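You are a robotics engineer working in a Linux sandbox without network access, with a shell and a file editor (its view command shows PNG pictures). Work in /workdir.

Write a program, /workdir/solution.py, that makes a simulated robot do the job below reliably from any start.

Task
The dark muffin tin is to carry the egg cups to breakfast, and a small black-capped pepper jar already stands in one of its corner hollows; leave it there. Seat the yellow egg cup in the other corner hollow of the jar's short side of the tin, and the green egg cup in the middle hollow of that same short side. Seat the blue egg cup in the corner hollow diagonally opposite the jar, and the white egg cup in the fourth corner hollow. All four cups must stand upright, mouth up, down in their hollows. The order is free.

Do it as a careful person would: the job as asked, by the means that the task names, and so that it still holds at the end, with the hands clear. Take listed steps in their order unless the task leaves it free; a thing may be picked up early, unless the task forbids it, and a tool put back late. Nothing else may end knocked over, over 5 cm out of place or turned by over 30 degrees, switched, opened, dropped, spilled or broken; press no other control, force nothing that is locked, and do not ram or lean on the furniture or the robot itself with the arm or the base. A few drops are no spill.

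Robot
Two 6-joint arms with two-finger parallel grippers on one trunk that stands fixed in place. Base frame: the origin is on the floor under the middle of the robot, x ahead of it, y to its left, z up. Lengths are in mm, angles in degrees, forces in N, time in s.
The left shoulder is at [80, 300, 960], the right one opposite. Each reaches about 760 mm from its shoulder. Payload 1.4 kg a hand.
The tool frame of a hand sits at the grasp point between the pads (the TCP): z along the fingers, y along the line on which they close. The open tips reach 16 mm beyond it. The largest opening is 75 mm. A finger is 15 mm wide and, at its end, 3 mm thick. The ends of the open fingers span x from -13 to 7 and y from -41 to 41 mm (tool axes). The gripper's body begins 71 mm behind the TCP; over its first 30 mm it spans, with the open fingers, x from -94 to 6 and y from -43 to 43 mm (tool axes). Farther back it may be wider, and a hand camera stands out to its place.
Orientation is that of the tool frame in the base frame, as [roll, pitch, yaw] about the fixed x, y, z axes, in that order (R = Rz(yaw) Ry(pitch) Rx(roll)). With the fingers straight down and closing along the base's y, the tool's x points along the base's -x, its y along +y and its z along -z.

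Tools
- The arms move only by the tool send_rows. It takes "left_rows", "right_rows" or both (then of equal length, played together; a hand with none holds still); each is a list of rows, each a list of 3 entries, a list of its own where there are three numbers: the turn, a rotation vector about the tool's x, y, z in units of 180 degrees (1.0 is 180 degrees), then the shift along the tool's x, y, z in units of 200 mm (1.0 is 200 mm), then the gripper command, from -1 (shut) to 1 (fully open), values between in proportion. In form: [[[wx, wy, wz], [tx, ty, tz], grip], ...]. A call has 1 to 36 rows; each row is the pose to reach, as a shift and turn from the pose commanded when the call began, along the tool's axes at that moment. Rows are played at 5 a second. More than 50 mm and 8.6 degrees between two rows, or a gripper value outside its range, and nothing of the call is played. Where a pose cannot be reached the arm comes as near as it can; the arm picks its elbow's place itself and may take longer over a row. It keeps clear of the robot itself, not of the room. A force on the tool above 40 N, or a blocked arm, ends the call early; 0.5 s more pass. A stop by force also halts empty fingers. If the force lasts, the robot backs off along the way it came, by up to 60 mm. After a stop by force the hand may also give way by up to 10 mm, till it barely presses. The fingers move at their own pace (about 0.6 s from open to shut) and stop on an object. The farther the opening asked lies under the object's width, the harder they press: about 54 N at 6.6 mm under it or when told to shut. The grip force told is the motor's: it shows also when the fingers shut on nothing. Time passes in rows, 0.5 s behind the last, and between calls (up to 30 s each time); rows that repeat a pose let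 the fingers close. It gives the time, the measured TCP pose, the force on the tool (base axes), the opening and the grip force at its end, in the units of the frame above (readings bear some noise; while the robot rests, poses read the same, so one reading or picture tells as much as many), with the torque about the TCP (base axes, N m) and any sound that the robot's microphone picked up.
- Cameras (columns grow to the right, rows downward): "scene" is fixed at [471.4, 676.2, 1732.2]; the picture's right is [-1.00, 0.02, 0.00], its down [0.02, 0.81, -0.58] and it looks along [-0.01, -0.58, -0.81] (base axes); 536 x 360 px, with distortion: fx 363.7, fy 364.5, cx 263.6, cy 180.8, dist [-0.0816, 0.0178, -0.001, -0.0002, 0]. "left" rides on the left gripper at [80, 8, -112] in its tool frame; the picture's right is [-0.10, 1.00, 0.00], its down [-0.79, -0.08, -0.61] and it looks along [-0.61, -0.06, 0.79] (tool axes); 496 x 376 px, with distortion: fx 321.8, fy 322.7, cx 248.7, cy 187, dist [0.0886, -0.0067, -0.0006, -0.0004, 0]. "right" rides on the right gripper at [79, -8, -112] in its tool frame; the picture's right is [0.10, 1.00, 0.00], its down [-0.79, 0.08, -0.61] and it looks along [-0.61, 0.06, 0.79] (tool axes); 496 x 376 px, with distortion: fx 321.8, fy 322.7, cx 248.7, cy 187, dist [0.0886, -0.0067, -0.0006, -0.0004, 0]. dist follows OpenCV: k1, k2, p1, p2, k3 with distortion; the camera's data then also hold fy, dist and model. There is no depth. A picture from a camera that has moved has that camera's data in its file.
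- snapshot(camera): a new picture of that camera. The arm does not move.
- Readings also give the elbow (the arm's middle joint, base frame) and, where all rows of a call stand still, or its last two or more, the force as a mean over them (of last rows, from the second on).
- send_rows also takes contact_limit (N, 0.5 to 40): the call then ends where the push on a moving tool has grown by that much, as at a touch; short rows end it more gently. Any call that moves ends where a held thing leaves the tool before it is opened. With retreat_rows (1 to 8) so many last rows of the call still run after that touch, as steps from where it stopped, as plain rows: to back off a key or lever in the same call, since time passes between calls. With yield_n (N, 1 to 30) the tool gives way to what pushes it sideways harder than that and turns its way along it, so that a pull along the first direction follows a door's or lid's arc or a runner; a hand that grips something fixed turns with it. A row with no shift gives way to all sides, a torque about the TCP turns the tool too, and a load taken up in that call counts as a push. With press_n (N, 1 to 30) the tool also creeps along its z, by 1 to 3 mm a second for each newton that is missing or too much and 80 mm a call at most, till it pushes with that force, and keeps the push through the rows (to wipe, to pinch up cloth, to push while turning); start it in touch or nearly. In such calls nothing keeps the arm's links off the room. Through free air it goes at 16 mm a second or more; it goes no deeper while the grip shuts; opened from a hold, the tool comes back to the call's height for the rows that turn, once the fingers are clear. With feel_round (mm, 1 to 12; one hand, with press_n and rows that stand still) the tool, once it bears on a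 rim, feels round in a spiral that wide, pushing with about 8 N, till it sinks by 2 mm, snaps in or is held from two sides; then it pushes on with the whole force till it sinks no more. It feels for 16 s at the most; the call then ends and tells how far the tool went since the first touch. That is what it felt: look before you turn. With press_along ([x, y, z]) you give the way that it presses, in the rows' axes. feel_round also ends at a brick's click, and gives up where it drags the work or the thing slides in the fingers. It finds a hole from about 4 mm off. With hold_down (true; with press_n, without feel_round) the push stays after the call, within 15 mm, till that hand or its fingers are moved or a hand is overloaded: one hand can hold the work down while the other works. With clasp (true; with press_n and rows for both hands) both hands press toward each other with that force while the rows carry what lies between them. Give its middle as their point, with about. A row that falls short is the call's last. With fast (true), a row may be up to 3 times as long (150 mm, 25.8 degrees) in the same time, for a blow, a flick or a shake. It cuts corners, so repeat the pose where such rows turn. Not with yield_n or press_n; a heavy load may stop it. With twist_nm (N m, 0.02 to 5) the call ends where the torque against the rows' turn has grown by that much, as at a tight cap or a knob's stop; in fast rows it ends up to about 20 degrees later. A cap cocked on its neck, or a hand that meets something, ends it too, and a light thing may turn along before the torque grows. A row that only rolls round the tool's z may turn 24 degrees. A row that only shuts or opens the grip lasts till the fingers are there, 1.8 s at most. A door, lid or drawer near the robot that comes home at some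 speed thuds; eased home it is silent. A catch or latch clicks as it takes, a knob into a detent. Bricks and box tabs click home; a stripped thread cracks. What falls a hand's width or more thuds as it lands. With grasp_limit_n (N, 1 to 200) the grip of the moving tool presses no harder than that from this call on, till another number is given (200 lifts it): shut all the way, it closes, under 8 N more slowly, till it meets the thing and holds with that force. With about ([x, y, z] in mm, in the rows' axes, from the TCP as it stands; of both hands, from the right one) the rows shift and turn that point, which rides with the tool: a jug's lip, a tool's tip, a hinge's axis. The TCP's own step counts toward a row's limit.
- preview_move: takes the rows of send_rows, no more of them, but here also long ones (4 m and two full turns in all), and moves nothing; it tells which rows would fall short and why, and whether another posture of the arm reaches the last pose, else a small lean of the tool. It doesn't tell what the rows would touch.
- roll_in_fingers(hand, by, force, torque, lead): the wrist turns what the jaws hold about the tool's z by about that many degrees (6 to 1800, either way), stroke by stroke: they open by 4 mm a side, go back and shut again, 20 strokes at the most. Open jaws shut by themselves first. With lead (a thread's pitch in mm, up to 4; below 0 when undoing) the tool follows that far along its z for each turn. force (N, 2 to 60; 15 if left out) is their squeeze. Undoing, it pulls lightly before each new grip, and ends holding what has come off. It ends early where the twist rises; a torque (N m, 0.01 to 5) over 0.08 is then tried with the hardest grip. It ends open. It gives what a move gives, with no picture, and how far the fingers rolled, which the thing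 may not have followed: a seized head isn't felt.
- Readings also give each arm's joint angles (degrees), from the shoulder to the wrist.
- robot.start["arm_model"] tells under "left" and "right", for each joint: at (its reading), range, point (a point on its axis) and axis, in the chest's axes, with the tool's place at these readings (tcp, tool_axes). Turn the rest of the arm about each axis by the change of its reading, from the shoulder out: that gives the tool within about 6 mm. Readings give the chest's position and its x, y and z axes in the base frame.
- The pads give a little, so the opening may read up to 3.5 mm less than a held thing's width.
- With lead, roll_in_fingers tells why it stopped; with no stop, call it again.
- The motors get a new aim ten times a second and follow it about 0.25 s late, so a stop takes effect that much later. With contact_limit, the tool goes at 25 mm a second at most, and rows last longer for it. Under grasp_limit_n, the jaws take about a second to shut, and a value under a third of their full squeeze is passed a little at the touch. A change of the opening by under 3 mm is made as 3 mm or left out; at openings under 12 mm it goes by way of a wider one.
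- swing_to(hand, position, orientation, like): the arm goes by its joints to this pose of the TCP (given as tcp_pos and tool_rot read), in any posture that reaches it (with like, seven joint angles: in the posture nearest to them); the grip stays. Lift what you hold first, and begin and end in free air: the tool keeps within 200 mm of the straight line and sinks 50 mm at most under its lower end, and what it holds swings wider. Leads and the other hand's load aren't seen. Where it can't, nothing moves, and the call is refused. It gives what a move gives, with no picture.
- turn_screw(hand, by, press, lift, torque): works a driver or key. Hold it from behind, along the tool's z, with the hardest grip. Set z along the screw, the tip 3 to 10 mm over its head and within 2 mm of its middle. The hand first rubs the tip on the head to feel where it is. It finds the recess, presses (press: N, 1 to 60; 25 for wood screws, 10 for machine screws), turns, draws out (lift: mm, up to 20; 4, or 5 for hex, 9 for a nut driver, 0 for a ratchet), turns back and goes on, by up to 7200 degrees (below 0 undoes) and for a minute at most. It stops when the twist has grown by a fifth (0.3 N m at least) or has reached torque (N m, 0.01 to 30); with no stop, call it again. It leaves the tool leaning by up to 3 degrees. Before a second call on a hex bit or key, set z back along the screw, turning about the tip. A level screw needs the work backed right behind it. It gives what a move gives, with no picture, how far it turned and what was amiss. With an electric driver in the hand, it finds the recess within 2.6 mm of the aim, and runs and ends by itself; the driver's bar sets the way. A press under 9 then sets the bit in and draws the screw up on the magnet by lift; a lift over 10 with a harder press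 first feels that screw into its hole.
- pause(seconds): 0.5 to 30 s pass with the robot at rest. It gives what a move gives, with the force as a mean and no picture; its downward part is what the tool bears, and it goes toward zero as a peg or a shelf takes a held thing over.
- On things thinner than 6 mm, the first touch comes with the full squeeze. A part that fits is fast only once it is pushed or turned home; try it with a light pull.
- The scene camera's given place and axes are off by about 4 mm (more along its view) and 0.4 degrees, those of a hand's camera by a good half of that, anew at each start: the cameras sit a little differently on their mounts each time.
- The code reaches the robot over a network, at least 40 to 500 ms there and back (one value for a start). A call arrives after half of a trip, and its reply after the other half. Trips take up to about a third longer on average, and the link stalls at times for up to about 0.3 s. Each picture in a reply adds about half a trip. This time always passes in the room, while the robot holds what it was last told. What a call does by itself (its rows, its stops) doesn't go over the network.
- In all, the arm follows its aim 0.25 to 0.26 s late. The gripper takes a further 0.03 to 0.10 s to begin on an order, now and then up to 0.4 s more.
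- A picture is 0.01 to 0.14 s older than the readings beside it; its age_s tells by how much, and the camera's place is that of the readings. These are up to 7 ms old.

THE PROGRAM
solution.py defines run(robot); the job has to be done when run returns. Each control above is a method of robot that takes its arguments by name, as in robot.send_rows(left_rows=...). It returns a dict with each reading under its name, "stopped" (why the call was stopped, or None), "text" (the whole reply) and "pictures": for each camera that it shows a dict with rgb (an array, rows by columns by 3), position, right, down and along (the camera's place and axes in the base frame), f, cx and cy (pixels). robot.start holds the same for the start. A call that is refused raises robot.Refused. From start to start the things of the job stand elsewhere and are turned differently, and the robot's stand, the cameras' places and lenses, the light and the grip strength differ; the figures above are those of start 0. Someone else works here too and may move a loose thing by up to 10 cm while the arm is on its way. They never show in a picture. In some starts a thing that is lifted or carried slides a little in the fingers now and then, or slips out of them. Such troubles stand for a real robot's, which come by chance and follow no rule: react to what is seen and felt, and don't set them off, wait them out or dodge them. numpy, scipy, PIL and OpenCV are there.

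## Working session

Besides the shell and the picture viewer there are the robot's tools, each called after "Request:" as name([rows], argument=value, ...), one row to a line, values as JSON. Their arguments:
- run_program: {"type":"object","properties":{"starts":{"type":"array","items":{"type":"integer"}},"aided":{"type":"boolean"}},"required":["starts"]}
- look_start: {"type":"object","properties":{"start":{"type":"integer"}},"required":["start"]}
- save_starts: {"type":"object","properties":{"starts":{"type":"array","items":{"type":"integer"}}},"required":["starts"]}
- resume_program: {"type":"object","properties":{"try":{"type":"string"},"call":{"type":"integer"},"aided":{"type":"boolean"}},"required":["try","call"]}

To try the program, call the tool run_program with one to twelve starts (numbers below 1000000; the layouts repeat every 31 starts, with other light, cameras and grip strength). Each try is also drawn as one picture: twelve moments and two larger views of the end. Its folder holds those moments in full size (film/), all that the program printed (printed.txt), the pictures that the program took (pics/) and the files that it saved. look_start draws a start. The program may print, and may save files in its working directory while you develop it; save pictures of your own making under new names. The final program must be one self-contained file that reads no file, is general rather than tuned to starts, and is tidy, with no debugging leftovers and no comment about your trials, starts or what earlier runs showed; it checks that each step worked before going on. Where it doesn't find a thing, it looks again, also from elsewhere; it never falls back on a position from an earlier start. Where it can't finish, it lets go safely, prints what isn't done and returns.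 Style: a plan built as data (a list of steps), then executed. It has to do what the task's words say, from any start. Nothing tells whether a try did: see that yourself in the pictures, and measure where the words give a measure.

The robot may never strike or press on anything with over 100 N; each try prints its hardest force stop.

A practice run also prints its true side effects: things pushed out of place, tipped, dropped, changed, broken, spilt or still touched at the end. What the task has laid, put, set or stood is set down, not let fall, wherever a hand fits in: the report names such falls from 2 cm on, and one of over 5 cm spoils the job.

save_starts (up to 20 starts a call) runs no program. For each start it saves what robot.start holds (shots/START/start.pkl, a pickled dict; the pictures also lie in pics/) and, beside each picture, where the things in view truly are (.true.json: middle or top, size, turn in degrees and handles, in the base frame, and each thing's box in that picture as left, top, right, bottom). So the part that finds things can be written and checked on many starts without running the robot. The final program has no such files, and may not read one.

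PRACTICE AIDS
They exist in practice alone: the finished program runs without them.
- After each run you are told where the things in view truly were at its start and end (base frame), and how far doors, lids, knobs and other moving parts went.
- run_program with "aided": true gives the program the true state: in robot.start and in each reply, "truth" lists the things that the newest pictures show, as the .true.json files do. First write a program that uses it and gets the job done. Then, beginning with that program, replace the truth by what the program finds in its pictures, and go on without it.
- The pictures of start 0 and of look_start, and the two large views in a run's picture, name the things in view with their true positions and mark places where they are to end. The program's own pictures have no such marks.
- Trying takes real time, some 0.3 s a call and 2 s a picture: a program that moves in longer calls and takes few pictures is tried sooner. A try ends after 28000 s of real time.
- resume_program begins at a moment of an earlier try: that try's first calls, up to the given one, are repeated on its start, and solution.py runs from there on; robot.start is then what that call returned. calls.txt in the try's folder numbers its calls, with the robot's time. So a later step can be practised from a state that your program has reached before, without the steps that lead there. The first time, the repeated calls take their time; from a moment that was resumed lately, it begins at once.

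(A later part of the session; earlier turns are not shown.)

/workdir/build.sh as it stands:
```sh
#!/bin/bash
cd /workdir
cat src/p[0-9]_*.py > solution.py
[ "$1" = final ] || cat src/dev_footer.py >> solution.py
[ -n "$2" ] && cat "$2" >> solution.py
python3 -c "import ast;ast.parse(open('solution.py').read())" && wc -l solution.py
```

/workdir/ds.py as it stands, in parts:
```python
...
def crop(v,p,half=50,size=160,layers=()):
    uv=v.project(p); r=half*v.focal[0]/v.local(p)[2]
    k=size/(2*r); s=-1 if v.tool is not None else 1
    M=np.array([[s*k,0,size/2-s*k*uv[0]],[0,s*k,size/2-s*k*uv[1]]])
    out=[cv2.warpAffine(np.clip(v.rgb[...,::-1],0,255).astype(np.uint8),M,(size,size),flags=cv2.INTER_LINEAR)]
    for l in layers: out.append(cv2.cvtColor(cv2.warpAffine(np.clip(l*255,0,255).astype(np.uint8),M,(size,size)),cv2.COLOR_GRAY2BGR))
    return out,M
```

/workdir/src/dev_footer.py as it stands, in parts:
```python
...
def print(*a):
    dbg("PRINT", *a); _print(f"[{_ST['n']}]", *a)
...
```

Request:
run_program(starts=[310,311,312,313,314,315,316,317,318,319,320,321])

```text
start 310: the program ran to its end; ended at 160 s after 100 calls; force stops 0; side effects: none; picture: runs/017_start310/film.png
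truly, at the start (base frame, mm): egg cup middle [503.0, -50.0, 917.0], turned -158.0 degrees; muffin tin top [643.0, 60.0, 899.0], turned -90.0 degrees; egg cup middle [693.0, 395.0, 917.0], turned -11.0 degrees; muffin tin top [560.0, 300.0, 899.0], turned -90.0 degrees; egg cup middle [520.0, 430.0, 917.0], turned -79.0 degrees; muffin tin top [477.0, 300.0, 899.0], turned -90.0 degrees; egg cup middle [630.0, -43.0, 917.0], turned -53.0 degrees; muffin tin top [477.0, 60.0, 899.0], turned -90.0 degrees; thermometer button middle [466.0, -282.0, 917.0], slid to -0.0 (shut 0.0, open 5.0); probe thermometer middle [502.0, -381.0, 904.0], turned -160.0 degrees; muffin tin middle [560.0, 180.0, 911.0], turned -90.0 degrees; top cutlery drawer middle [595.0, 375.0, 796.0], slid to 0.0 (shut 0.0, open 410.0); top utensil drawer middle [595.0, -205.0, 796.0], slid to 0.0 (shut 0.0, open 410.0); pepper jar middle [643.0, 300.0, 941.0], turned -90.0 degrees; middle cutlery drawer middle [570.0, 375.0, 588.0], slid to 0.0 (shut 0.0, open 410.0); middle utensil drawer middle [570.0, -205.0, 588.0], slid to 0.0 (shut 0.0, open 410.0)
truly, at the end (base frame, mm): egg cup middle [645.0, 58.0, 921.0], turned -141.0 degrees; muffin tin top [644.0, 58.0, 899.0], turned -90.0 degrees; egg cup middle [563.0, 297.0, 921.0], turned -15.0 degrees; muffin tin top [561.0, 299.0, 899.0], turned -90.0 degrees; egg cup middle [478.0, 298.0, 921.0], turned -94.0 degrees; muffin tin top [478.0, 299.0, 899.0], turned -90.0 degrees; egg cup middle [477.0, 58.0, 921.0], turned -37.0 degrees; muffin tin top [478.0, 59.0, 899.0], turned -90.0 degrees; cooker front left knob middle [380.0, -570.0, 857.0], turned to 180.0 degrees (shut 180.0, open 0.0); cooker back left knob middle [380.0, -674.0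, 857.0], turned to 180.0 degrees (shut 180.0, open 0.0); probe thermometer middle [502.0, -381.0, 904.0], turned -160.0 degrees; thermometer button middle [466.0, -282.0, 917.0], slid to -0.0 (shut 0.0, open 5.0); cooker back right knob middle [380.0, -777.0, 857.0], turned to 180.0 degrees (shut 180.0, open 0.0)
truly, parts that move: thermometer button slides from 0 (shut) to 5 (open) mm: -0 at the start, -0 to -0 on the way, -0 at the end; top cutlery drawer slides from 0 (shut) to 410 (open) mm: 0 at the start, 0 to 0 on the way, 0 at the end; top utensil drawer slides from 0 (shut) to 410 (open) mm: 0 at the start, 0 to 0 on the way, 0 at the end; middle cutlery drawer slides from 0 (shut) to 410 (open) mm: 0 at the start, 0 to 0 on the way, 0 at the end; middle utensil drawer slides from 0 (shut) to 410 (open) mm: 0 at the start, 0 to 0 on the way, 0 at the end; kettle switch turns from 0 (shut) to 14 (open) degrees: 0 at the start, 0 to 0 on the way, 0 at the end; cooker front left knob turns from 180 (shut) to 0 (open) degrees: 180 at the start, 180 to 180 on the way, 180 at the end; cooker back left knob turns from 180 (shut) to 0 (open) degrees: 180 at the start, 180 to 180 on the way, 180 at the end
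All four cups are seated.

start 311: the program ran to its end; ended at 197 s after 107 calls; force stops 0; side effects: none; picture: runs/017_start311/film.png
truly, at the start (base frame, mm): egg cup middle [501.0, -209.0, 917.0], turned -56.0 degrees; muffin tin top [593.0, -90.0, 899.0], turned -90.0 degrees; egg cup middle [610.0, 239.0, 917.0], turned 178.0 degrees; muffin tin top [510.0, 150.0, 899.0], turned -90.0 degrees; egg cup middle [477.0, 264.0, 917.0], turned -18.0 degrees; muffin tin top [427.0, 150.0, 899.0], turned -90.0 degrees; egg cup middle [583.0, -204.0, 917.0], turned -179.0 degrees; muffin tin top [427.0, -90.0, 899.0], turned -90.0 degrees; probe thermometer middle [452.0, -531.0, 904.0], turned -160.0 degrees; top cutlery drawer middle [545.0, 225.0, 796.0], slid to 0.0 (shut 0.0, open 410.0); top utensil drawer middle [545.0, -355.0, 796.0], slid to 0.0 (shut 0.0, open 410.0); muffin tin middle [510.0, 30.0, 911.0], turned -90.0 degrees; pepper jar middle [593.0, 150.0, 941.0], turned -90.0 degrees; kettle switch middle [653.0, -288.0, 933.0], turned to 0.0 degrees (shut 0.0, open 14.0); middle cutlery drawer middle [520.0, 225.0, 588.0], slid to 0.0 (shut 0.0, open 410.0); middle utensil drawer middle [520.0, -355.0, 588.0], slid to 0.0 (shut 0.0, open 410.0)
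truly, at the end (base frame, mm): egg cup middle [601.0, -86.0, 921.0], turned -41.0 degrees; muffin tin top [599.0, -88.0, 899.0], turned -89.0 degrees; egg cup middle [508.0, 150.0, 921.0], turned -166.0 degrees; muffin tin top [510.0, 150.0, 899.0], turned -89.0 degrees; egg cup middle [426.0, 149.0, 921.0], turned -31.0 degrees; muffin tin top [426.0, 148.0, 899.0], turned -89.0 degrees; egg cup middle [431.0, -92.0, 921.0], turned -150.0 degrees; muffin tin top [432.0, -92.0, 899.0], turned -89.0 degrees; thermometer button middle [416.0, -432.0, 917.0], slid to -0.0 (shut 0.0, open 5.0); probe thermometer middle [452.0, -531.0, 904.0], turned -160.0 degrees; cooker front left knob middle [330.0, -720.0, 857.0], turned to 180.0 degrees (shut 180.0, open 0.0); cooker back left knob middle [330.0, -824.0, 857.0], turned to 180.0 degrees (shut 180.0, open 0.0); top utensil drawer middle [545.0, -355.0, 796.0], slid to 0.0 (shut 0.0, open 410.0)
truly, parts that move: top cutlery drawer slides from 0 (shut) to 410 (open) mm: 0 at the start, 0 to 0 on the way, 0 at the end; top utensil drawer slides from 0 (shut) to 410 (open) mm: 0 at the start, 0 to 0 on the way, 0 at the end; kettle switch turns from 0 (shut) to 14 (open) degrees: 0 at the start, 0 to 0 on the way, 0 at the end; middle cutlery drawer slides from 0 (shut) to 410 (open) mm: 0 at the start, 0 to 0 on the way, 0 at the end; middle utensil drawer slides from 0 (shut) to 410 (open) mm: 0 at the start, 0 to 0 on the way, 0 at the end; cooker front left knob turns from 180 (shut) to 0 (open) degrees: 180 at the start, 180 to 180 on the way, 180 at the end; cooker back left knob turns from 180 (shut) to 0 (open) degrees: 180 at the start, 180 to 180 on the way, 180 at the end; compost bucket handle turns from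 0 (shut) to 170 (open) degrees: -0 at the start, -0 to -0 on the way, -0 at the end
All four cups are seated.

start 312: the program ran to its end; ended at 151 s after 101 calls; force stops 0; side effects: none; picture: runs/017_start312/film.png
truly, at the start (base frame, mm): egg cup middle [403.0, -306.0, 917.0], turned -15.0 degrees; muffin tin top [593.0, -190.0, 899.0], turned -90.0 degrees; egg cup middle [572.0, 169.0, 917.0], turned -39.0 degrees; muffin tin top [510.0, 50.0, 899.0], turned -90.0 degrees; egg cup middle [464.0, 147.0, 917.0], turned -2.0 degrees; muffin tin top [427.0, 50.0, 899.0], turned -90.0 degrees; egg cup middle [613.0, -305.0, 917.0], turned -54.0 degrees; muffin tin top [427.0, -190.0, 899.0], turned -90.0 degrees; thermometer button middle [416.0, -532.0, 917.0], slid to -0.0 (shut 0.0, open 5.0); probe thermometer middle [452.0, -631.0, 904.0], turned -160.0 degrees; top cutlery drawer middle [545.0, 125.0, 796.0], slid to 0.0 (shut 0.0, open 410.0); top utensil drawer middle [545.0, -455.0, 796.0], slid to 0.0 (shut 0.0, open 410.0); pepper jar middle [593.0, 50.0, 941.0], turned -90.0 degrees; kettle switch middle [653.0, -388.0, 933.0], turned to 0.0 degrees (shut 0.0, open 14.0); muffin tin middle [510.0, -70.0, 911.0], turned -90.0 degrees
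truly, at the end (base frame, mm): egg cup middle [595.0, -190.0, 921.0], turned 2.0 degrees; muffin tin top [593.0, -190.0, 899.0], turned -90.0 degrees; egg cup middle [510.0, 49.0, 921.0], turned -55.0 degrees; muffin tin top [510.0, 50.0, 899.0], turned -90.0 degrees; egg cup middle [427.0, 49.0, 921.0], turned -18.0 degrees; muffin tin top [427.0, 50.0, 899.0], turned -90.0 degrees; egg cup middle [426.0, -190.0, 921.0], turned -40.0 degrees; muffin tin top [427.0, -190.0, 899.0], turned -90.0 degrees; thermometer button middle [416.0, -532.0, 917.0], slid to -0.0 (shut 0.0, open 5.0); probe thermometer middle [452.0, -631.0, 904.0], turned -160.0 degrees; cooker front left knob middle [330.0, -820.0, 857.0], turned to 180.0 degrees (shut 180.0, open 0.0); top utensil drawer middle [545.0, -455.0, 796.0], slid to 0.0 (shut 0.0, open 410.0)
truly, parts that move: thermometer button slides from 0 (shut) to 5 (open) mm: -0 at the start, -0 to -0 on the way, -0 at the end; top cutlery drawer slides from 0 (shut) to 410 (open) mm: 0 at the start, 0 to 0 on the way, 0 at the end; top utensil drawer slides from 0 (shut) to 410 (open) mm: 0 at the start, 0 to 0 on the way, 0 at the end; kettle switch turns from 0 (shut) to 14 (open) degrees: 0 at the start, 0 to 0 on the way, 0 at the end; compost bucket handle turns from 0 (shut) to 170 (open) degrees: -0 at the start, -0 to -0 on the way, -0 at the end; middle cutlery drawer slides from 0 (shut) to 410 (open) mm: 0 at the start, 0 to 0 on the way, 0 at the end; kettle lid turns from 0 (shut) to 82 (open) degrees: -0 at the start, -0 to -0 on the way, -0 at the end; middle utensil drawer slides from 0 (shut) to 410 (open) mm: 0 at the start, 0 to 0 on the way, 0 at the end
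All four cups are seated.

start 313: the program ran to its end; ended at 173 s after 105 calls; force stops 0; side effects: none; picture: runs/017_start313/film.png
truly, at the start (base frame, mm): egg cup middle [499.0, -295.0, 917.0], turned -43.0 degrees; muffin tin top [643.0, -190.0, 899.0], turned -90.0 degrees; egg cup middle [632.0, 177.0, 917.0], turned -120.0 degrees; muffin tin top [560.0, 50.0, 899.0], turned -90.0 degrees; egg cup middle [486.0, 155.0, 917.0], turned 16.0 degrees; muffin tin top [477.0, 50.0, 899.0], turned -90.0 degrees; egg cup middle [672.0, -299.0, 917.0], turned -5.0 degrees; muffin tin top [477.0, -190.0, 899.0], turned -90.0 degrees; probe thermometer middle [502.0, -631.0, 904.0], turned -160.0 degrees; top utensil drawer middle [595.0, -455.0, 796.0], slid to 0.0 (shut 0.0, open 410.0); muffin tin middle [560.0, -70.0, 911.0], turned -90.0 degrees; top cutlery drawer middle [595.0, 125.0, 796.0], slid to 0.0 (shut 0.0, open 410.0); kettle switch middle [703.0, -388.0, 933.0], turned to 0.0 degrees (shut 0.0, open 14.0); pepper jar middle [643.0, 50.0, 941.0], turned -90.0 degrees; middle utensil drawer middle [570.0, -455.0, 588.0], slid to 0.0 (shut 0.0, open 410.0); middle cutlery drawer middle [570.0, 125.0, 588.0], slid to 0.0 (shut 0.0, open 410.0)
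truly, at the end (base frame, mm): egg cup middle [641.0, -190.0, 921.0], turned -33.0 degrees; muffin tin top [643.0, -190.0, 899.0], turned -90.0 degrees; egg cup middle [559.0, 50.0, 921.0], turned -135.0 degrees; muffin tin top [560.0, 50.0, 899.0], turned -90.0 degrees; egg cup middle [474.0, 50.0, 921.0], turned 6.0 degrees; muffin tin top [477.0, 50.0, 899.0], turned -90.0 degrees; egg cup middle [477.0, -190.0, 921.0], turned 11.0 degrees; muffin tin top [477.0, -190.0, 899.0], turned -90.0 degrees; thermometer button middle [466.0, -532.0, 917.0], slid to -0.0 (shut 0.0, open 5.0); probe thermometer middle [502.0, -631.0, 904.0], turned -160.0 degrees; cooker front left knob middle [380.0, -820.0, 857.0], turned to 180.0 degrees (shut 180.0, open 0.0)
truly, parts that move: top utensil drawer slides from 0 (shut) to 410 (open) mm: 0 at the start, 0 to 0 on the way, 0 at the end; top cutlery drawer slides from 0 (shut) to 410 (open) mm: 0 at the start, 0 to 0 on the way, 0 at the end; kettle switch turns from 0 (shut) to 14 (open) degrees: 0 at the start, 0 to 0 on the way, 0 at the end; middle utensil drawer slides from 0 (shut) to 410 (open) mm: 0 at the start, 0 to 0 on the way, 0 at the end; middle cutlery drawer slides from 0 (shut) to 410 (open) mm: 0 at the start, 0 to 0 on the way, 0 at the end; cooker front left knob turns from 180 (shut) to 0 (open) degrees: 180 at the start, 180 to 180 on the way, 180 at the end; compost bucket handle turns from 0 (shut) to 170 (open) degrees: -0 at the start, -0 to -0 on the way, -0 at the end; thermometer button slides from 0 (shut) to 5 (open) mm: -0 at the start, -0 to -0 on the way, -0 at the end
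All four cups are seated.

start 314: the program ran to its end; ended at 166 s after 107 calls; force stops 0; side effects: none; picture: runs/017_start314/film.png
truly, at the start (base frame, mm): egg cup middle [497.0, -308.0, 917.0], turned -19.0 degrees; muffin tin top [643.0, -190.0, 899.0], turned -90.0 degrees; egg cup middle [592.0, 154.0, 917.0], turned 48.0 degrees; muffin tin top [560.0, 50.0, 899.0], turned -90.0 degrees; egg cup middle [452.0, 165.0, 917.0], turned -45.0 degrees; muffin tin top [477.0, 50.0, 899.0], turned -90.0 degrees; egg cup middle [624.0, -290.0, 917.0], turned -36.0 degrees; muffin tin top [477.0, -190.0, 899.0], turned -90.0 degrees; probe thermometer middle [502.0, -631.0, 904.0], turned -160.0 degrees; top utensil drawer middle [595.0, -455.0, 796.0], slid to 0.0 (shut 0.0, open 410.0); muffin tin middle [560.0, -70.0, 911.0], turned -90.0 degrees; top cutlery drawer middle [595.0, 125.0, 796.0], slid to 0.0 (shut 0.0, open 410.0); sink plug middle [550.0, 550.0, 713.0], turned -90.0 degrees; kettle switch middle [703.0, -388.0, 933.0], turned to 0.0 degrees (shut 0.0, open 14.0); pepper jar middle [643.0, 50.0, 941.0], turned -90.0 degrees; middle utensil drawer middle [570.0, -455.0, 588.0], slid to 0.0 (shut 0.0, open 410.0)
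truly, at the end (base frame, mm): egg cup middle [645.0, -188.0, 921.0], turned -8.0 degrees; muffin tin top [643.0, -190.0, 899.0], turned -90.0 degrees; egg cup middle [558.0, 49.0, 921.0], turned 36.0 degrees; muffin tin top [560.0, 50.0, 899.0], turned -90.0 degrees; egg cup middle [475.0, 49.0, 921.0], turned -56.0 degrees; muffin tin top [476.0, 50.0, 899.0], turned -90.0 degrees; egg cup middle [476.0, -190.0, 921.0], turned -21.0 degrees; muffin tin top [477.0, -190.0, 899.0], turned -90.0 degrees; thermometer button middle [466.0, -532.0, 917.0], slid to -0.0 (shut 0.0, open 5.0); probe thermometer middle [502.0, -631.0, 904.0], turned -160.0 degrees; cooker front left knob middle [380.0, -820.0, 857.0], turned to 180.0 degrees (shut 180.0, open 0.0)
truly, parts that move: top utensil drawer slides from 0 (shut) to 410 (open) mm: 0 at the start, 0 to 0 on the way, 0 at the end; top cutlery drawer slides from 0 (shut) to 410 (open) mm: 0 at the start, 0 to 0 on the way, 0 at the end; kettle switch turns from 0 (shut) to 14 (open) degrees: 0 at the start, 0 to 0 on the way, 0 at the end; middle utensil drawer slides from 0 (shut) to 410 (open) mm: 0 at the start, 0 to 0 on the way, 0 at the end; cooker front left knob turns from 180 (shut) to 0 (open) degrees: 180 at the start, 180 to 180 on the way, 180 at the end; compost bucket handle turns from 0 (shut) to 170 (open) degrees: -0 at the start, -0 to -0 on the way, -0 at the end; middle cutlery drawer slides from 0 (shut) to 410 (open) mm: 0 at the start, 0 to 0 on the way, 0 at the end; thermometer button slides from 0 (shut) to 5 (open) mm: -0 at the start, -0 to -0 on the way, -0 at the end
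seat the yellow cup: the yellow cup is not as it was
All four cups are seated.

start 315: the program ran to its end; ended at 176 s after 115 calls; force stops 0; side effects: none; picture: runs/017_start315/film.png
truly, at the start (base frame, mm): egg cup middle [553.0, -301.0, 917.0], turned -16.0 degrees; muffin tin top [643.0, -190.0, 899.0], turned -90.0 degrees; egg cup middle [627.0, 176.0, 917.0], turned -98.0 degrees; muffin tin top [560.0, 50.0, 899.0], turned -90.0 degrees; egg cup middle [510.0, 166.0, 917.0], turned -174.0 degrees; muffin tin top [477.0, 50.0, 899.0], turned -90.0 degrees; egg cup middle [638.0, -292.0, 917.0], turned -81.0 degrees; muffin tin top [477.0, -190.0, 899.0], turned -90.0 degrees; probe thermometer middle [502.0, -631.0, 904.0], turned -160.0 degrees; top utensil drawer middle [595.0, -455.0, 796.0], slid to 0.0 (shut 0.0, open 410.0); muffin tin middle [560.0, -70.0, 911.0], turned -90.0 degrees; top cutlery drawer middle [595.0, 125.0, 796.0], slid to 0.0 (shut 0.0, open 410.0); kettle switch middle [703.0, -388.0, 933.0], turned to 0.0 degrees (shut 0.0, open 14.0); pepper jar middle [643.0, 50.0, 941.0], turned -90.0 degrees; middle utensil drawer middle [570.0, -455.0, 588.0], slid to 0.0 (shut 0.0, open 410.0); middle cutlery drawer middle [570.0, 125.0, 588.0], slid to 0.0 (shut 0.0, open 410.0)
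truly, at the end (base frame, mm): egg cup middle [645.0, -191.0, 921.0], turned -6.0 degrees; muffin tin top [643.0, -190.0, 899.0], turned -90.0 degrees; egg cup middle [560.0, 49.0, 921.0], turned -118.0 degrees; muffin tin top [560.0, 50.0, 899.0], turned -90.0 degrees; egg cup middle [476.0, 50.0, 921.0], turned 171.0 degrees; muffin tin top [477.0, 50.0, 899.0], turned -90.0 degrees; egg cup middle [477.0, -191.0, 921.0], turned -66.0 degrees; muffin tin top [477.0, -190.0, 899.0], turned -90.0 degrees; thermometer button middle [466.0, -532.0, 917.0], slid to -0.0 (shut 0.0, open 5.0); probe thermometer middle [502.0, -631.0, 904.0], turned -160.0 degrees; cooker front left knob middle [380.0, -820.0, 857.0], turned to 180.0 degrees (shut 180.0, open 0.0)
truly, parts that move: top utensil drawer slides from 0 (shut) to 410 (open) mm: 0 at the start, 0 to 0 on the way, 0 at the end; top cutlery drawer slides from 0 (shut) to 410 (open) mm: 0 at the start, 0 to 0 on the way, 0 at the end; kettle switch turns from 0 (shut) to 14 (open) degrees: 0 at the start, 0 to 0 on the way, 0 at the end; middle utensil drawer slides from 0 (shut) to 410 (open) mm: 0 at the start, 0 to 0 on the way, 0 at the end; middle cutlery drawer slides from 0 (shut) to 410 (open) mm: 0 at the start, 0 to 0 on the way, 0 at the end; cooker front left knob turns from 180 (shut) to 0 (open) degrees: 180 at the start, 180 to 180 on the way, 180 at the end; compost bucket handle turns from 0 (shut) to 170 (open) degrees: -0 at the start, -0 to -0 on the way, -0 at the end; kettle lid turns from 0 (shut) to 82 (open) degrees: -0 at the start, -0 to -0 on the way, -0 at the end
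seat the green cup: the green cup is not as it was
seat the white cup: the white cup has slid in the fingers
All four cups are seated.

start 316: the program ran to its end; ended at 179 s after 103 calls; force stops 0; side effects: none; picture: runs/017_start316/film.png
truly, at the start (base frame, mm): egg cup middle [541.0, -277.0, 917.0], turned 15.0 degrees; muffin tin top [643.0, -140.0, 899.0], turned -90.0 degrees; egg cup middle [637.0, 213.0, 917.0], turned -42.0 degrees; muffin tin top [560.0, 100.0, 899.0], turned -90.0 degrees; egg cup middle [538.0, 236.0, 917.0], turned 124.0 degrees; muffin tin top [477.0, 100.0, 899.0], turned -90.0 degrees; egg cup middle [663.0, -257.0, 917.0], turned -120.0 degrees; muffin tin top [477.0, -140.0, 899.0], turned -90.0 degrees; probe thermometer middle [502.0, -581.0, 904.0], turned -160.0 degrees; top utensil drawer middle [595.0, -405.0, 796.0], slid to 0.0 (shut 0.0, open 410.0); top cutlery drawer middle [595.0, 175.0, 796.0], slid to 0.0 (shut 0.0, open 410.0); muffin tin middle [560.0, -20.0, 911.0], turned -90.0 degrees; pepper jar middle [643.0, 100.0, 941.0], turned -90.0 degrees; kettle switch middle [703.0, -338.0, 933.0], turned to 0.0 degrees (shut 0.0, open 14.0); middle utensil drawer middle [570.0, -405.0, 588.0], slid to 0.0 (shut 0.0, open 410.0); middle cutlery drawer middle [570.0, 175.0, 588.0], slid to 0.0 (shut 0.0, open 410.0)
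truly, at the end (base frame, mm): egg cup middle [643.0, -141.0, 921.0], turned 25.0 degrees; muffin tin top [642.0, -141.0, 899.0], turned -90.0 degrees; egg cup middle [558.0, 100.0, 921.0], turned -53.0 degrees; muffin tin top [560.0, 99.0, 899.0], turned -90.0 degrees; egg cup middle [476.0, 98.0, 921.0], turned 109.0 degrees; muffin tin top [476.0, 100.0, 899.0], turned -90.0 degrees; egg cup middle [474.0, -141.0, 921.0], turned -104.0 degrees; muffin tin top [475.0, -140.0, 899.0], turned -90.0 degrees; thermometer button middle [466.0, -482.0, 917.0], slid to -0.0 (shut 0.0, open 5.0); probe thermometer middle [502.0, -581.0, 904.0], turned -160.0 degrees; cooker front left knob middle [380.0, -770.0, 857.0], turned to 180.0 degrees (shut 180.0, open 0.0)
truly, parts that move: top utensil drawer slides from 0 (shut) to 410 (open) mm: 0 at the start, 0 to 0 on the way, 0 at the end; top cutlery drawer slides from 0 (shut) to 410 (open) mm: 0 at the start, 0 to 0 on the way, 0 at the end; kettle switch turns from 0 (shut) to 14 (open) degrees: 0 at the start, 0 to 0 on the way, 0 at the end; middle utensil drawer slides from 0 (shut) to 410 (open) mm: 0 at the start, 0 to 0 on the way, 0 at the end; middle cutlery drawer slides from 0 (shut) to 410 (open) mm: 0 at the start, 0 to 0 on the way, 0 at the end; cooker front left knob turns from 180 (shut) to 0 (open) degrees: 180 at the start, 180 to 180 on the way, 180 at the end; compost bucket handle turns from 0 (shut) to 170 (open) degrees: -0 at the start, -0 to -0 on the way, -0 at the end; kettle lid turns from 0 (shut) to 82 (open) degrees: -0 at the start, -0 to -0 on the way, -0 at the end
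All four cups are seated.

start 317: the program ran to its end; ended at 188 s after 100 calls; force stops 0; side effects: none; picture: runs/017_start317/film.png
truly, at the start (base frame, mm): egg cup middle [441.0, -241.0, 917.0], turned -116.0 degrees; muffin tin top [643.0, -140.0, 899.0], turned -90.0 degrees; egg cup middle [639.0, 224.0, 917.0], turned -3.0 degrees; muffin tin top [560.0, 100.0, 899.0], turned -90.0 degrees; egg cup middle [466.0, 197.0, 917.0], turned -152.0 degrees; muffin tin top [477.0, 100.0, 899.0], turned -90.0 degrees; egg cup middle [633.0, -263.0, 917.0], turned -140.0 degrees; muffin tin top [477.0, -140.0, 899.0], turned -90.0 degrees; probe thermometer middle [502.0, -581.0, 904.0], turned -160.0 degrees; top utensil drawer middle [595.0, -405.0, 796.0], slid to 0.0 (shut 0.0, open 410.0); top cutlery drawer middle [595.0, 175.0, 796.0], slid to 0.0 (shut 0.0, open 410.0); muffin tin middle [560.0, -20.0, 911.0], turned -90.0 degrees; pepper jar middle [643.0, 100.0, 941.0], turned -90.0 degrees; kettle switch middle [703.0, -338.0, 933.0], turned to 0.0 degrees (shut 0.0, open 14.0); middle utensil drawer middle [570.0, -405.0, 588.0], slid to 0.0 (shut 0.0, open 410.0); middle cutlery drawer middle [570.0, 175.0, 588.0], slid to 0.0 (shut 0.0, open 410.0)
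truly, at the end (base frame, mm): egg cup middle [645.0, -140.0, 921.0], turned -107.0 degrees; muffin tin top [643.0, -140.0, 899.0], turned -90.0 degrees; egg cup middle [558.0, 100.0, 921.0], turned -15.0 degrees; muffin tin top [560.0, 100.0, 899.0], turned -90.0 degrees; egg cup middle [476.0, 100.0, 921.0], turned -162.0 degrees; muffin tin top [477.0, 100.0, 899.0], turned -90.0 degrees; egg cup middle [475.0, -139.0, 921.0], turned -124.0 degrees; muffin tin top [477.0, -140.0, 899.0], turned -90.0 degrees; thermometer button middle [466.0, -482.0, 917.0], slid to -0.0 (shut 0.0, open 5.0); probe thermometer middle [502.0, -581.0, 904.0], turned -160.0 degrees; cooker front left knob middle [380.0, -770.0, 857.0], turned to 180.0 degrees (shut 180.0, open 0.0)
truly, parts that move: top utensil drawer slides from 0 (shut) to 410 (open) mm: 0 at the start, 0 to 0 on the way, 0 at the end; top cutlery drawer slides from 0 (shut) to 410 (open) mm: 0 at the start, 0 to 0 on the way, 0 at the end; kettle switch turns from 0 (shut) to 14 (open) degrees: 0 at the start, 0 to 0 on the way, 0 at the end; middle utensil drawer slides from 0 (shut) to 410 (open) mm: 0 at the start, 0 to 0 on the way, 0 at the end; middle cutlery drawer slides from 0 (shut) to 410 (open) mm: 0 at the start, 0 to 0 on the way, 0 at the end; cooker front left knob turns from 180 (shut) to 0 (open) degrees: 180 at the start, 180 to 180 on the way, 180 at the end; kettle lid turns from 0 (shut) to 82 (open) degrees: -0 at the start, -0 to -0 on the way, -0 at the end; thermometer button slides from 0 (shut) to 5 (open) mm: -0 at the start, -0 to -0 on the way, -0 at the end
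All four cups are seated.

start 318: the program ran to its end; ended at 160 s after 104 calls; force stops 0; side effects: none; picture: runs/017_start318/film.png
truly, at the start (base frame, mm): egg cup middle [376.0, -239.0, 917.0], turned -167.0 degrees; muffin tin top [593.0, -140.0, 899.0], turned -90.0 degrees; egg cup middle [563.0, 216.0, 917.0], turned 143.0 degrees; muffin tin top [510.0, 100.0, 899.0], turned -90.0 degrees; egg cup middle [427.0, 198.0, 917.0], turned -96.0 degrees; muffin tin top [427.0, 100.0, 899.0], turned -90.0 degrees; egg cup middle [557.0, -240.0, 917.0], turned -120.0 degrees; muffin tin top [427.0, -140.0, 899.0], turned -90.0 degrees; thermometer button middle [416.0, -482.0, 917.0], slid to -0.0 (shut 0.0, open 5.0); probe thermometer middle [452.0, -581.0, 904.0], turned -160.0 degrees; top utensil drawer middle [545.0, -405.0, 796.0], slid to 0.0 (shut 0.0, open 410.0); top cutlery drawer middle [545.0, 175.0, 796.0], slid to 0.0 (shut 0.0, open 410.0); kettle switch middle [653.0, -338.0, 933.0], turned to 0.0 degrees (shut 0.0, open 14.0); middle utensil drawer middle [520.0, -405.0, 588.0], slid to 0.0 (shut 0.0, open 410.0); pepper jar middle [593.0, 100.0, 941.0], turned -90.0 degrees; muffin tin middle [510.0, -20.0, 911.0], turned -90.0 degrees
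truly, at the end (base frame, mm): egg cup middle [598.0, -139.0, 921.0], turned -164.0 degrees; muffin tin top [596.0, -139.0, 899.0], turned -89.0 degrees; egg cup middle [509.0, 99.0, 921.0], turned 128.0 degrees; muffin tin top [510.0, 100.0, 899.0], turned -89.0 degrees; egg cup middle [426.0, 98.0, 921.0], turned -110.0 degrees; muffin tin top [426.0, 99.0, 899.0], turned -89.0 degrees; egg cup middle [427.0, -142.0, 921.0], turned -97.0 degrees; muffin tin top [429.0, -141.0, 899.0], turned -89.0 degrees; thermometer button middle [416.0, -482.0, 917.0], slid to -0.0 (shut 0.0, open 5.0); probe thermometer middle [452.0, -581.0, 904.0], turned -160.0 degrees; cooker front left knob middle [330.0, -770.0, 857.0], turned to 180.0 degrees (shut 180.0, open 0.0); top utensil drawer middle [545.0, -405.0, 796.0], slid to 0.0 (shut 0.0, open 410.0)
truly, parts that move: thermometer button slides from 0 (shut) to 5 (open) mm: -0 at the start, -0 to -0 on the way, -0 at the end; top utensil drawer slides from 0 (shut) to 410 (open) mm: 0 at the start, 0 to 0 on the way, 0 at the end; top cutlery drawer slides from 0 (shut) to 410 (open) mm: 0 at the start, 0 to 0 on the way, 0 at the end; kettle switch turns from 0 (shut) to 14 (open) degrees: 0 at the start, 0 to 0 on the way, 0 at the end; middle utensil drawer slides from 0 (shut) to 410 (open) mm: 0 at the start, 0 to 0 on the way, 0 at the end; middle cutlery drawer slides from 0 (shut) to 410 (open) mm: 0 at the start, 0 to 0 on the way, 0 at the end; kettle lid turns from 0 (shut) to 82 (open) degrees: -0 at the start, -0 to -0 on the way, -0 at the end; cooker front left knob turns from 180 (shut) to 0 (open) degrees: 180 at the start, 180 to 180 on the way, 180 at the end
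All four cups are seated.

start 319: the program ran to its end; ended at 197 s after 100 calls; force stops 0; side effects: none; picture: runs/017_start319/film.png
truly, at the start (base frame, mm): egg cup middle [446.0, -241.0, 917.0], turned 85.0 degrees; muffin tin top [643.0, -140.0, 899.0], turned -90.0 degrees; egg cup middle [568.0, 218.0, 917.0], turned -62.0 degrees; muffin tin top [560.0, 100.0, 899.0], turned -90.0 degrees; egg cup middle [424.0, 199.0, 917.0], turned 90.0 degrees; muffin tin top [477.0, 100.0, 899.0], turned -90.0 degrees; egg cup middle [639.0, -263.0, 917.0], turned 165.0 degrees; muffin tin top [477.0, -140.0, 899.0], turned -90.0 degrees; probe thermometer middle [502.0, -581.0, 904.0], turned -160.0 degrees; top utensil drawer middle [595.0, -405.0, 796.0], slid to 0.0 (shut 0.0, open 410.0); top cutlery drawer middle [595.0, 175.0, 796.0], slid to 0.0 (shut 0.0, open 410.0); muffin tin middle [560.0, -20.0, 911.0], turned -90.0 degrees; pepper jar middle [643.0, 100.0, 941.0], turned -90.0 degrees; kettle switch middle [703.0, -338.0, 933.0], turned to 0.0 degrees (shut 0.0, open 14.0); middle utensil drawer middle [570.0, -405.0, 588.0], slid to 0.0 (shut 0.0, open 410.0); middle cutlery drawer middle [570.0, 175.0, 588.0], slid to 0.0 (shut 0.0, open 410.0)
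truly, at the end (base frame, mm): egg cup middle [645.0, -140.0, 921.0], turned 89.0 degrees; muffin tin top [643.0, -140.0, 899.0], turned -90.0 degrees; egg cup middle [558.0, 101.0, 921.0], turned -87.0 degrees; muffin tin top [560.0, 100.0, 899.0], turned -90.0 degrees; egg cup middle [475.0, 99.0, 921.0], turned 80.0 degrees; muffin tin top [477.0, 100.0, 899.0], turned -90.0 degrees; egg cup middle [475.0, -140.0, 921.0], turned -178.0 degrees; muffin tin top [477.0, -140.0, 899.0], turned -90.0 degrees; thermometer button middle [466.0, -482.0, 917.0], slid to -0.0 (shut 0.0, open 5.0); probe thermometer middle [502.0, -581.0, 904.0], turned -160.0 degrees; cooker front left knob middle [380.0, -770.0, 857.0], turned to 180.0 degrees (shut 180.0, open 0.0)
truly, parts that move: top utensil drawer slides from 0 (shut) to 410 (open) mm: 0 at the start, 0 to 0 on the way, 0 at the end; top cutlery drawer slides from 0 (shut) to 410 (open) mm: 0 at the start, 0 to 0 on the way, 0 at the end; kettle switch turns from 0 (shut) to 14 (open) degrees: 0 at the start, 0 to 0 on the way, 0 at the end; middle utensil drawer slides from 0 (shut) to 410 (open) mm: 0 at the start, 0 to 0 on the way, 0 at the end; middle cutlery drawer slides from 0 (shut) to 410 (open) mm: 0 at the start, 0 to 0 on the way, 0 at the end; cooker front left knob turns from 180 (shut) to 0 (open) degrees: 180 at the start, 180 to 180 on the way, 180 at the end; thermometer button slides from 0 (shut) to 5 (open) mm: -0 at the start, -0 to -0 on the way, -0 at the end; kettle lid turns from 0 (shut) to 82 (open) degrees: -0 at the start, -0 to -0 on the way, -0 at the end
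All four cups are seated.

start 320: the program ran to its end; ended at 177 s after 103 calls; force stops 0; side effects: none; picture: runs/017_start320/film.png
truly, at the start (base frame, mm): egg cup middle [434.0, -244.0, 917.0], turned 1.0 degrees; muffin tin top [643.0, -140.0, 899.0], turned -90.0 degrees; egg cup middle [634.0, 211.0, 917.0], turned -149.0 degrees; muffin tin top [560.0, 100.0, 899.0], turned -90.0 degrees; egg cup middle [537.0, 240.0, 917.0], turned -22.0 degrees; muffin tin top [477.0, 100.0, 899.0], turned -90.0 degrees; egg cup middle [603.0, -238.0, 917.0], turned 147.0 degrees; muffin tin top [477.0, -140.0, 899.0], turned -90.0 degrees; probe thermometer middle [502.0, -581.0, 904.0], turned -160.0 degrees; top utensil drawer middle [595.0, -405.0, 796.0], slid to 0.0 (shut 0.0, open 410.0); top cutlery drawer middle [595.0, 175.0, 796.0], slid to 0.0 (shut 0.0, open 410.0); muffin tin middle [560.0, -20.0, 911.0], turned -90.0 degrees; pepper jar middle [643.0, 100.0, 941.0], turned -90.0 degrees; kettle switch middle [703.0, -338.0, 933.0], turned to 0.0 degrees (shut 0.0, open 14.0); middle utensil drawer middle [570.0, -405.0, 588.0], slid to 0.0 (shut 0.0, open 410.0); middle cutlery drawer middle [570.0, 175.0, 588.0], slid to 0.0 (shut 0.0, open 410.0)
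truly, at the end (base frame, mm): egg cup middle [645.0, -140.0, 921.0], turned 7.0 degrees; muffin tin top [644.0, -140.0, 899.0], turned -90.0 degrees; egg cup middle [561.0, 99.0, 921.0], turned -159.0 degrees; muffin tin top [560.0, 100.0, 899.0], turned -90.0 degrees; egg cup middle [476.0, 100.0, 921.0], turned -42.0 degrees; muffin tin top [477.0, 100.0, 899.0], turned -90.0 degrees; egg cup middle [476.0, -141.0, 921.0], turned 163.0 degrees; muffin tin top [477.0, -140.0, 899.0], turned -90.0 degrees; thermometer button middle [466.0, -482.0, 917.0], slid to -0.0 (shut 0.0, open 5.0); probe thermometer middle [502.0, -581.0, 904.0], turned -160.0 degrees; cooker front left knob middle [380.0, -770.0, 857.0], turned to 180.0 degrees (shut 180.0, open 0.0)
truly, parts that move: top utensil drawer slides from 0 (shut) to 410 (open) mm: 0 at the start, 0 to 0 on the way, 0 at the end; top cutlery drawer slides from 0 (shut) to 410 (open) mm: 0 at the start, 0 to 0 on the way, 0 at the end; kettle switch turns from 0 (shut) to 14 (open) degrees: 0 at the start, 0 to 0 on the way, 0 at the end; middle utensil drawer slides from 0 (shut) to 410 (open) mm: 0 at the start, 0 to 0 on the way, 0 at the end; middle cutlery drawer slides from 0 (shut) to 410 (open) mm: 0 at the start, 0 to 0 on the way, 0 at the end; cooker front left knob turns from 180 (shut) to 0 (open) degrees: 180 at the start, 180 to 180 on the way, 180 at the end; compost bucket handle turns from 0 (shut) to 170 (open) degrees: -0 at the start, -0 to -0 on the way, -0 at the end; thermometer button slides from 0 (shut) to 5 (open) mm: -0 at the start, -0 to -0 on the way, -0 at the end
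All four cups are seated.

start 321: the program ran to its end; ended at 182 s after 104 calls; force stops 0; side effects: none; picture: runs/017_start321/film.png
truly, at the start (base frame, mm): egg cup middle [403.0, -243.0, 917.0], turned 110.0 degrees; muffin tin top [593.0, -140.0, 899.0], turned -90.0 degrees; egg cup middle [505.0, 204.0, 917.0], turned -165.0 degrees; muffin tin top [510.0, 100.0, 899.0], turned -90.0 degrees; egg cup middle [421.0, 209.0, 917.0], turned -116.0 degrees; muffin tin top [427.0, 100.0, 899.0], turned -90.0 degrees; egg cup middle [609.0, -243.0, 917.0], turned -128.0 degrees; muffin tin top [427.0, -140.0, 899.0], turned -90.0 degrees; thermometer button middle [416.0, -482.0, 917.0], slid to -0.0 (shut 0.0, open 5.0); probe thermometer middle [452.0, -581.0, 904.0], turned -160.0 degrees; top utensil drawer middle [545.0, -405.0, 796.0], slid to 0.0 (shut 0.0, open 410.0); top cutlery drawer middle [545.0, 175.0, 796.0], slid to 0.0 (shut 0.0, open 410.0); sink plug middle [500.0, 600.0, 713.0], turned -90.0 degrees; kettle switch middle [653.0, -338.0, 933.0], turned to 0.0 degrees (shut 0.0, open 14.0); middle utensil drawer middle [520.0, -405.0, 588.0], slid to 0.0 (shut 0.0, open 410.0); cooker front left knob middle [330.0, -770.0, 857.0], turned to 180.0 degrees (shut 180.0, open 0.0)
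truly, at the end (base frame, mm): egg cup middle [595.0, -139.0, 921.0], turned 131.0 degrees; muffin tin top [593.0, -140.0, 899.0], turned -90.0 degrees; egg cup middle [508.0, 100.0, 921.0], turned -179.0 degrees; muffin tin top [510.0, 100.0, 899.0], turned -90.0 degrees; egg cup middle [426.0, 100.0, 921.0], turned -131.0 degrees; muffin tin top [427.0, 100.0, 899.0], turned -90.0 degrees; egg cup middle [427.0, -140.0, 921.0], turned -106.0 degrees; muffin tin top [427.0, -140.0, 899.0], turned -90.0 degrees; thermometer button middle [416.0, -482.0, 917.0], slid to -0.0 (shut 0.0, open 5.0); probe thermometer middle [452.0, -581.0, 904.0], turned -160.0 degrees; cooker front left knob middle [330.0, -770.0, 857.0], turned to 180.0 degrees (shut 180.0, open 0.0); cooker back left knob middle [330.0, -874.0, 857.0], turned to 180.0 degrees (shut 180.0, open 0.0); top utensil drawer middle [545.0, -405.0, 796.0], slid to 0.0 (shut 0.0, open 410.0)
truly, parts that move: thermometer button slides from 0 (shut) to 5 (open) mm: -0 at the start, -0 to -0 on the way, -0 at the end; top utensil drawer slides from 0 (shut) to 410 (open) mm: 0 at the start, 0 to 0 on the way, 0 at the end; top cutlery drawer slides from 0 (shut) to 410 (open) mm: 0 at the start, 0 to 0 on the way, 0 at the end; kettle switch turns from 0 (shut) to 14 (open) degrees: 0 at the start, 0 to 0 on the way, 0 at the end; middle utensil drawer slides from 0 (shut) to 410 (open) mm: 0 at the start, 0 to 0 on the way, 0 at the end; cooker front left knob turns from 180 (shut) to 0 (open) degrees: 180 at the start, 180 to 180 on the way, 180 at the end; cooker back left knob turns from 180 (shut) to 0 (open) degrees: 180 at the start, 180 to 180 on the way, 180 at the end; middle cutlery drawer slides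 from 0 (shut) to 410 (open) mm: 0 at the start, 0 to 0 on the way, 0 at the end
seat the white cup: the white cup is not as it was
All four cups are seated.
```

```bash
cd /workdir && ls runs | grep -E '^01[6-9]' ; for s in 310 311 312 313 314 315 316 317 318 319 320 321; do echo "== $s"; cat runs/017_start$s/printed.txt; done; ls runs/017_start311 runs/017_start311/film; cp solution.py /tmp/sol_017.py; ./build.sh final; cmp solution.py /tmp/sol_017.py && echo same
```

```text
017_start310
017_start311
017_start312
017_start313
017_start314
017_start315
017_start316
017_start317
017_start318
017_start319
017_start320
017_start321
== 310
All four cups are seated.
== 311
All four cups are seated.
== 312
All four cups are seated.
== 313
All four cups are seated.
== 314
seat the yellow cup: the yellow cup is not as it was
All four cups are seated.
== 315
seat the green cup: the green cup is not as it was
seat the white cup: the white cup has slid in the fingers
All four cups are seated.
== 316
All four cups are seated.
== 317
All four cups are seated.
== 318
All four cups are seated.
== 319
All four cups are seated.
== 320
All four cups are seated.
== 321
seat the white cup: the white cup is not as it was
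All four cups are seated.
runs/017_start311:
calls.txt
film
film.png
pics
printed.txt
solution.py

runs/017_start311/film:
00_0s.png
01_19s.png
02_29s.png
03_48s.png
04_64s.png
05_83s.png
06_97s.png
07_116s.png
08_131s.png
09_158s.png
10_169s.png
11_197s.png
1597 solution.py
same
```

View /workdir/runs/017_start311/film.png

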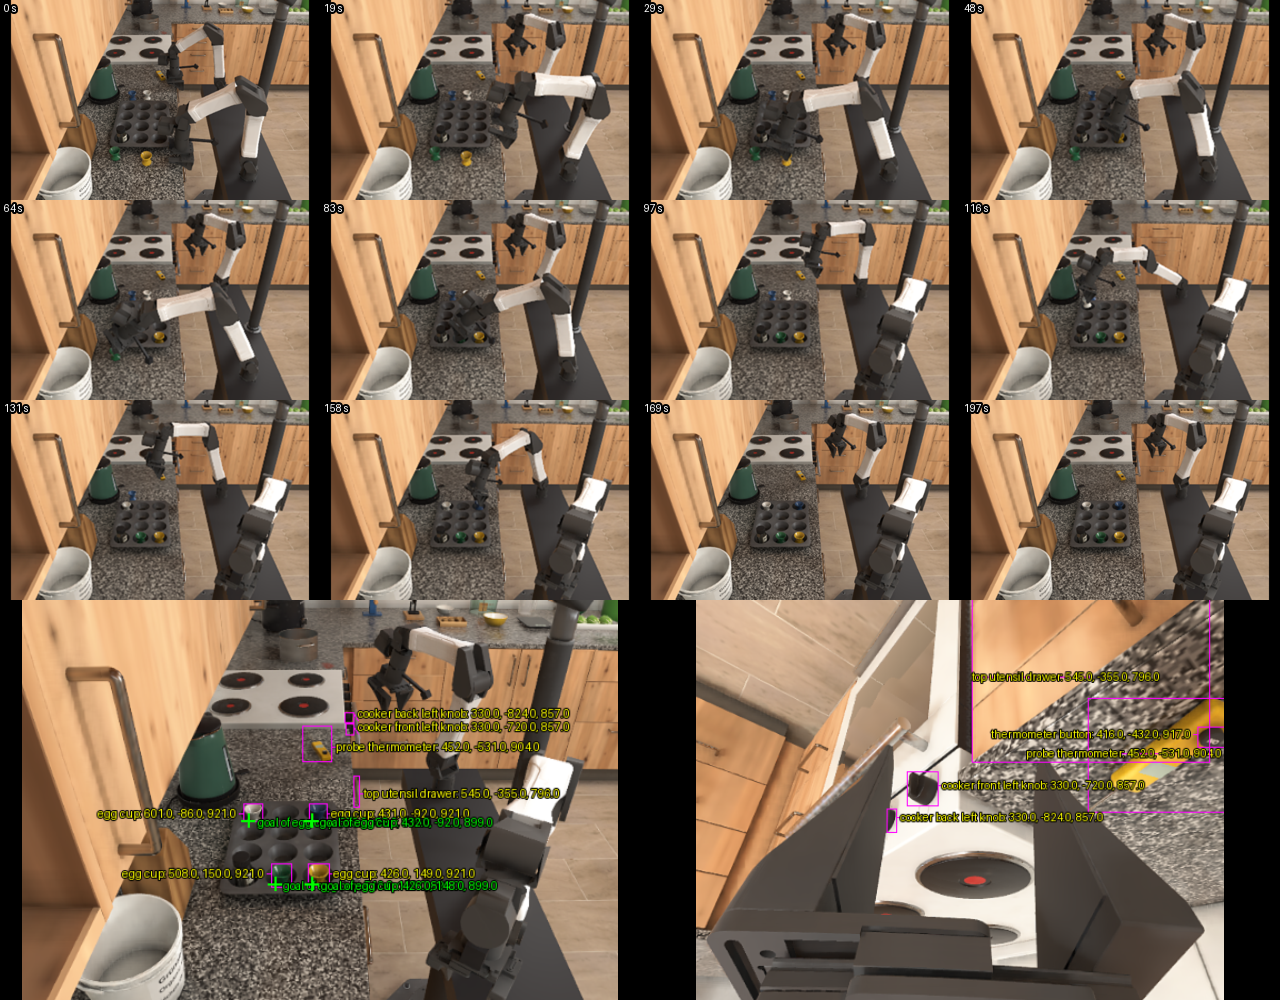

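View /workdir/runs/017_start315/film.png

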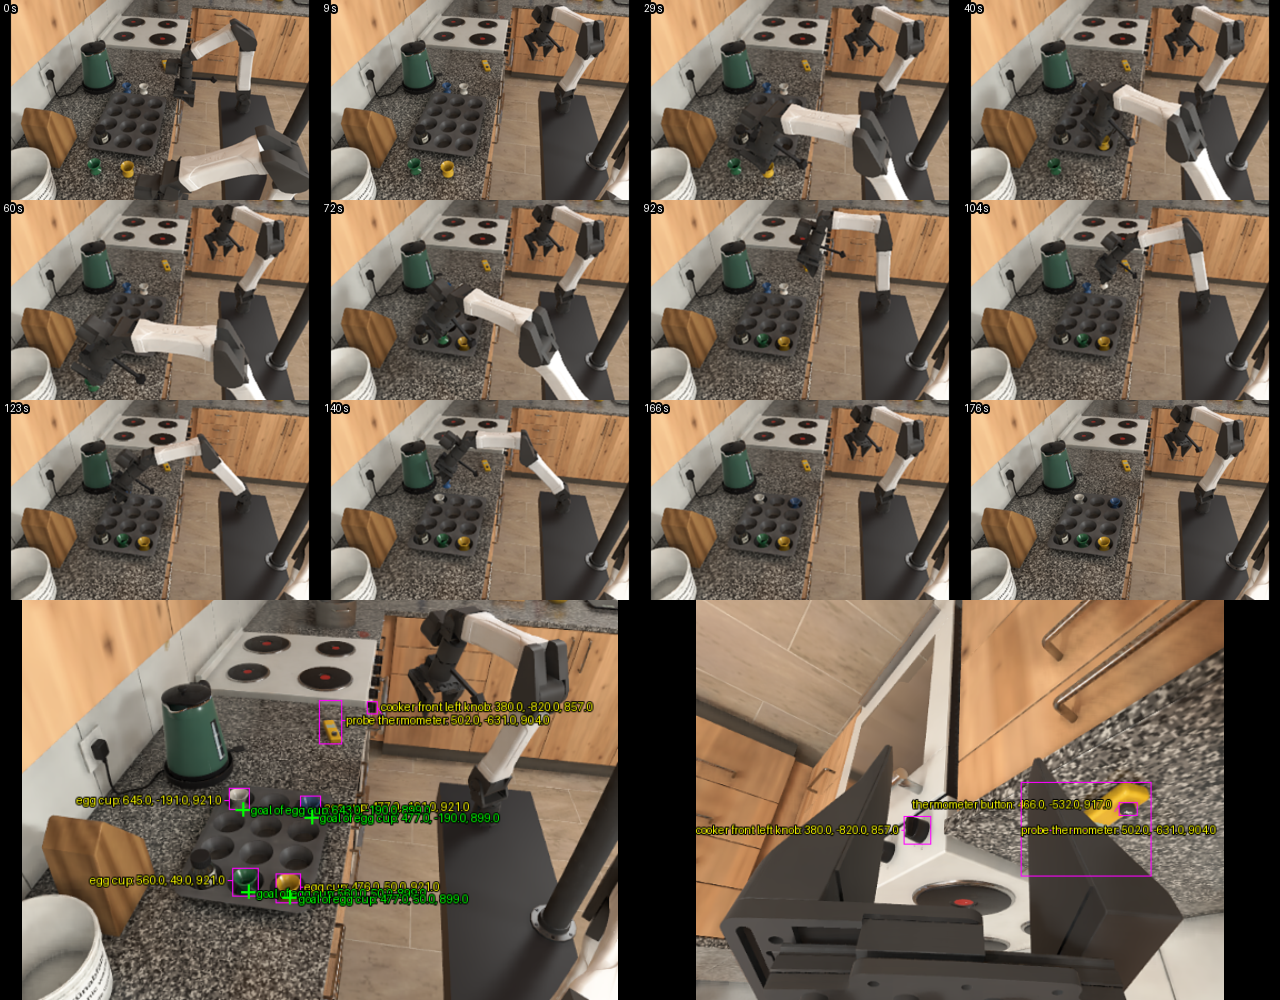

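```bash
cd /workdir && cat > ends.py <<'E'
import sys, glob, numpy as np, cv2
from PIL import Image, ImageDraw
run=sys.argv[1]
tiles=[]
for d in sorted(glob.glob(f'runs/{run}_start*')):
    f=sorted(glob.glob(d+'/film/*.png'))[-1]
    im=Image.open(f).convert('RGB'); a=np.asarray(im).astype(float)
    hsv=cv2.cvtColor(np.asarray(im),cv2.COLOR_RGB2HSV)
    print(d, im.size)
    W,H=im.size
    box=(int(W*0.22),int(H*0.36),int(W*0.68),int(H*0.98))
    t=im.crop(box); t=t.resize((480,int(480*t.size[1]/t.size[0])),Image.LANCZOS)
    t=Image.fromarray((255*(np.asarray(t)/255.)**0.75).astype(np.uint8))
    ImageDraw.Draw(t).text((4,4),d.split('start')[1],fill=(255,0,255))
    tiles.append(t)
w,h=tiles[0].size
cols=4
M=Image.new('RGB',(w*cols,h*((len(tiles)+cols-1)//cols)))
for i,t in enumerate(tiles): M.paste(t,(w*(i%cols),h*(i//cols)))
M.save('view/ends.png')
E
python ends.py 017
```

```text
runs/017_start310 (640, 400)
runs/017_start311 (640, 400)
runs/017_start312 (640, 400)
runs/017_start313 (640, 400)
runs/017_start314 (640, 400)
runs/017_start315 (640, 400)
runs/017_start316 (640, 400)
runs/017_start317 (640, 400)
runs/017_start318 (640, 400)
runs/017_start319 (640, 400)
runs/017_start320 (640, 400)
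runs/017_start321 (640, 400)
```

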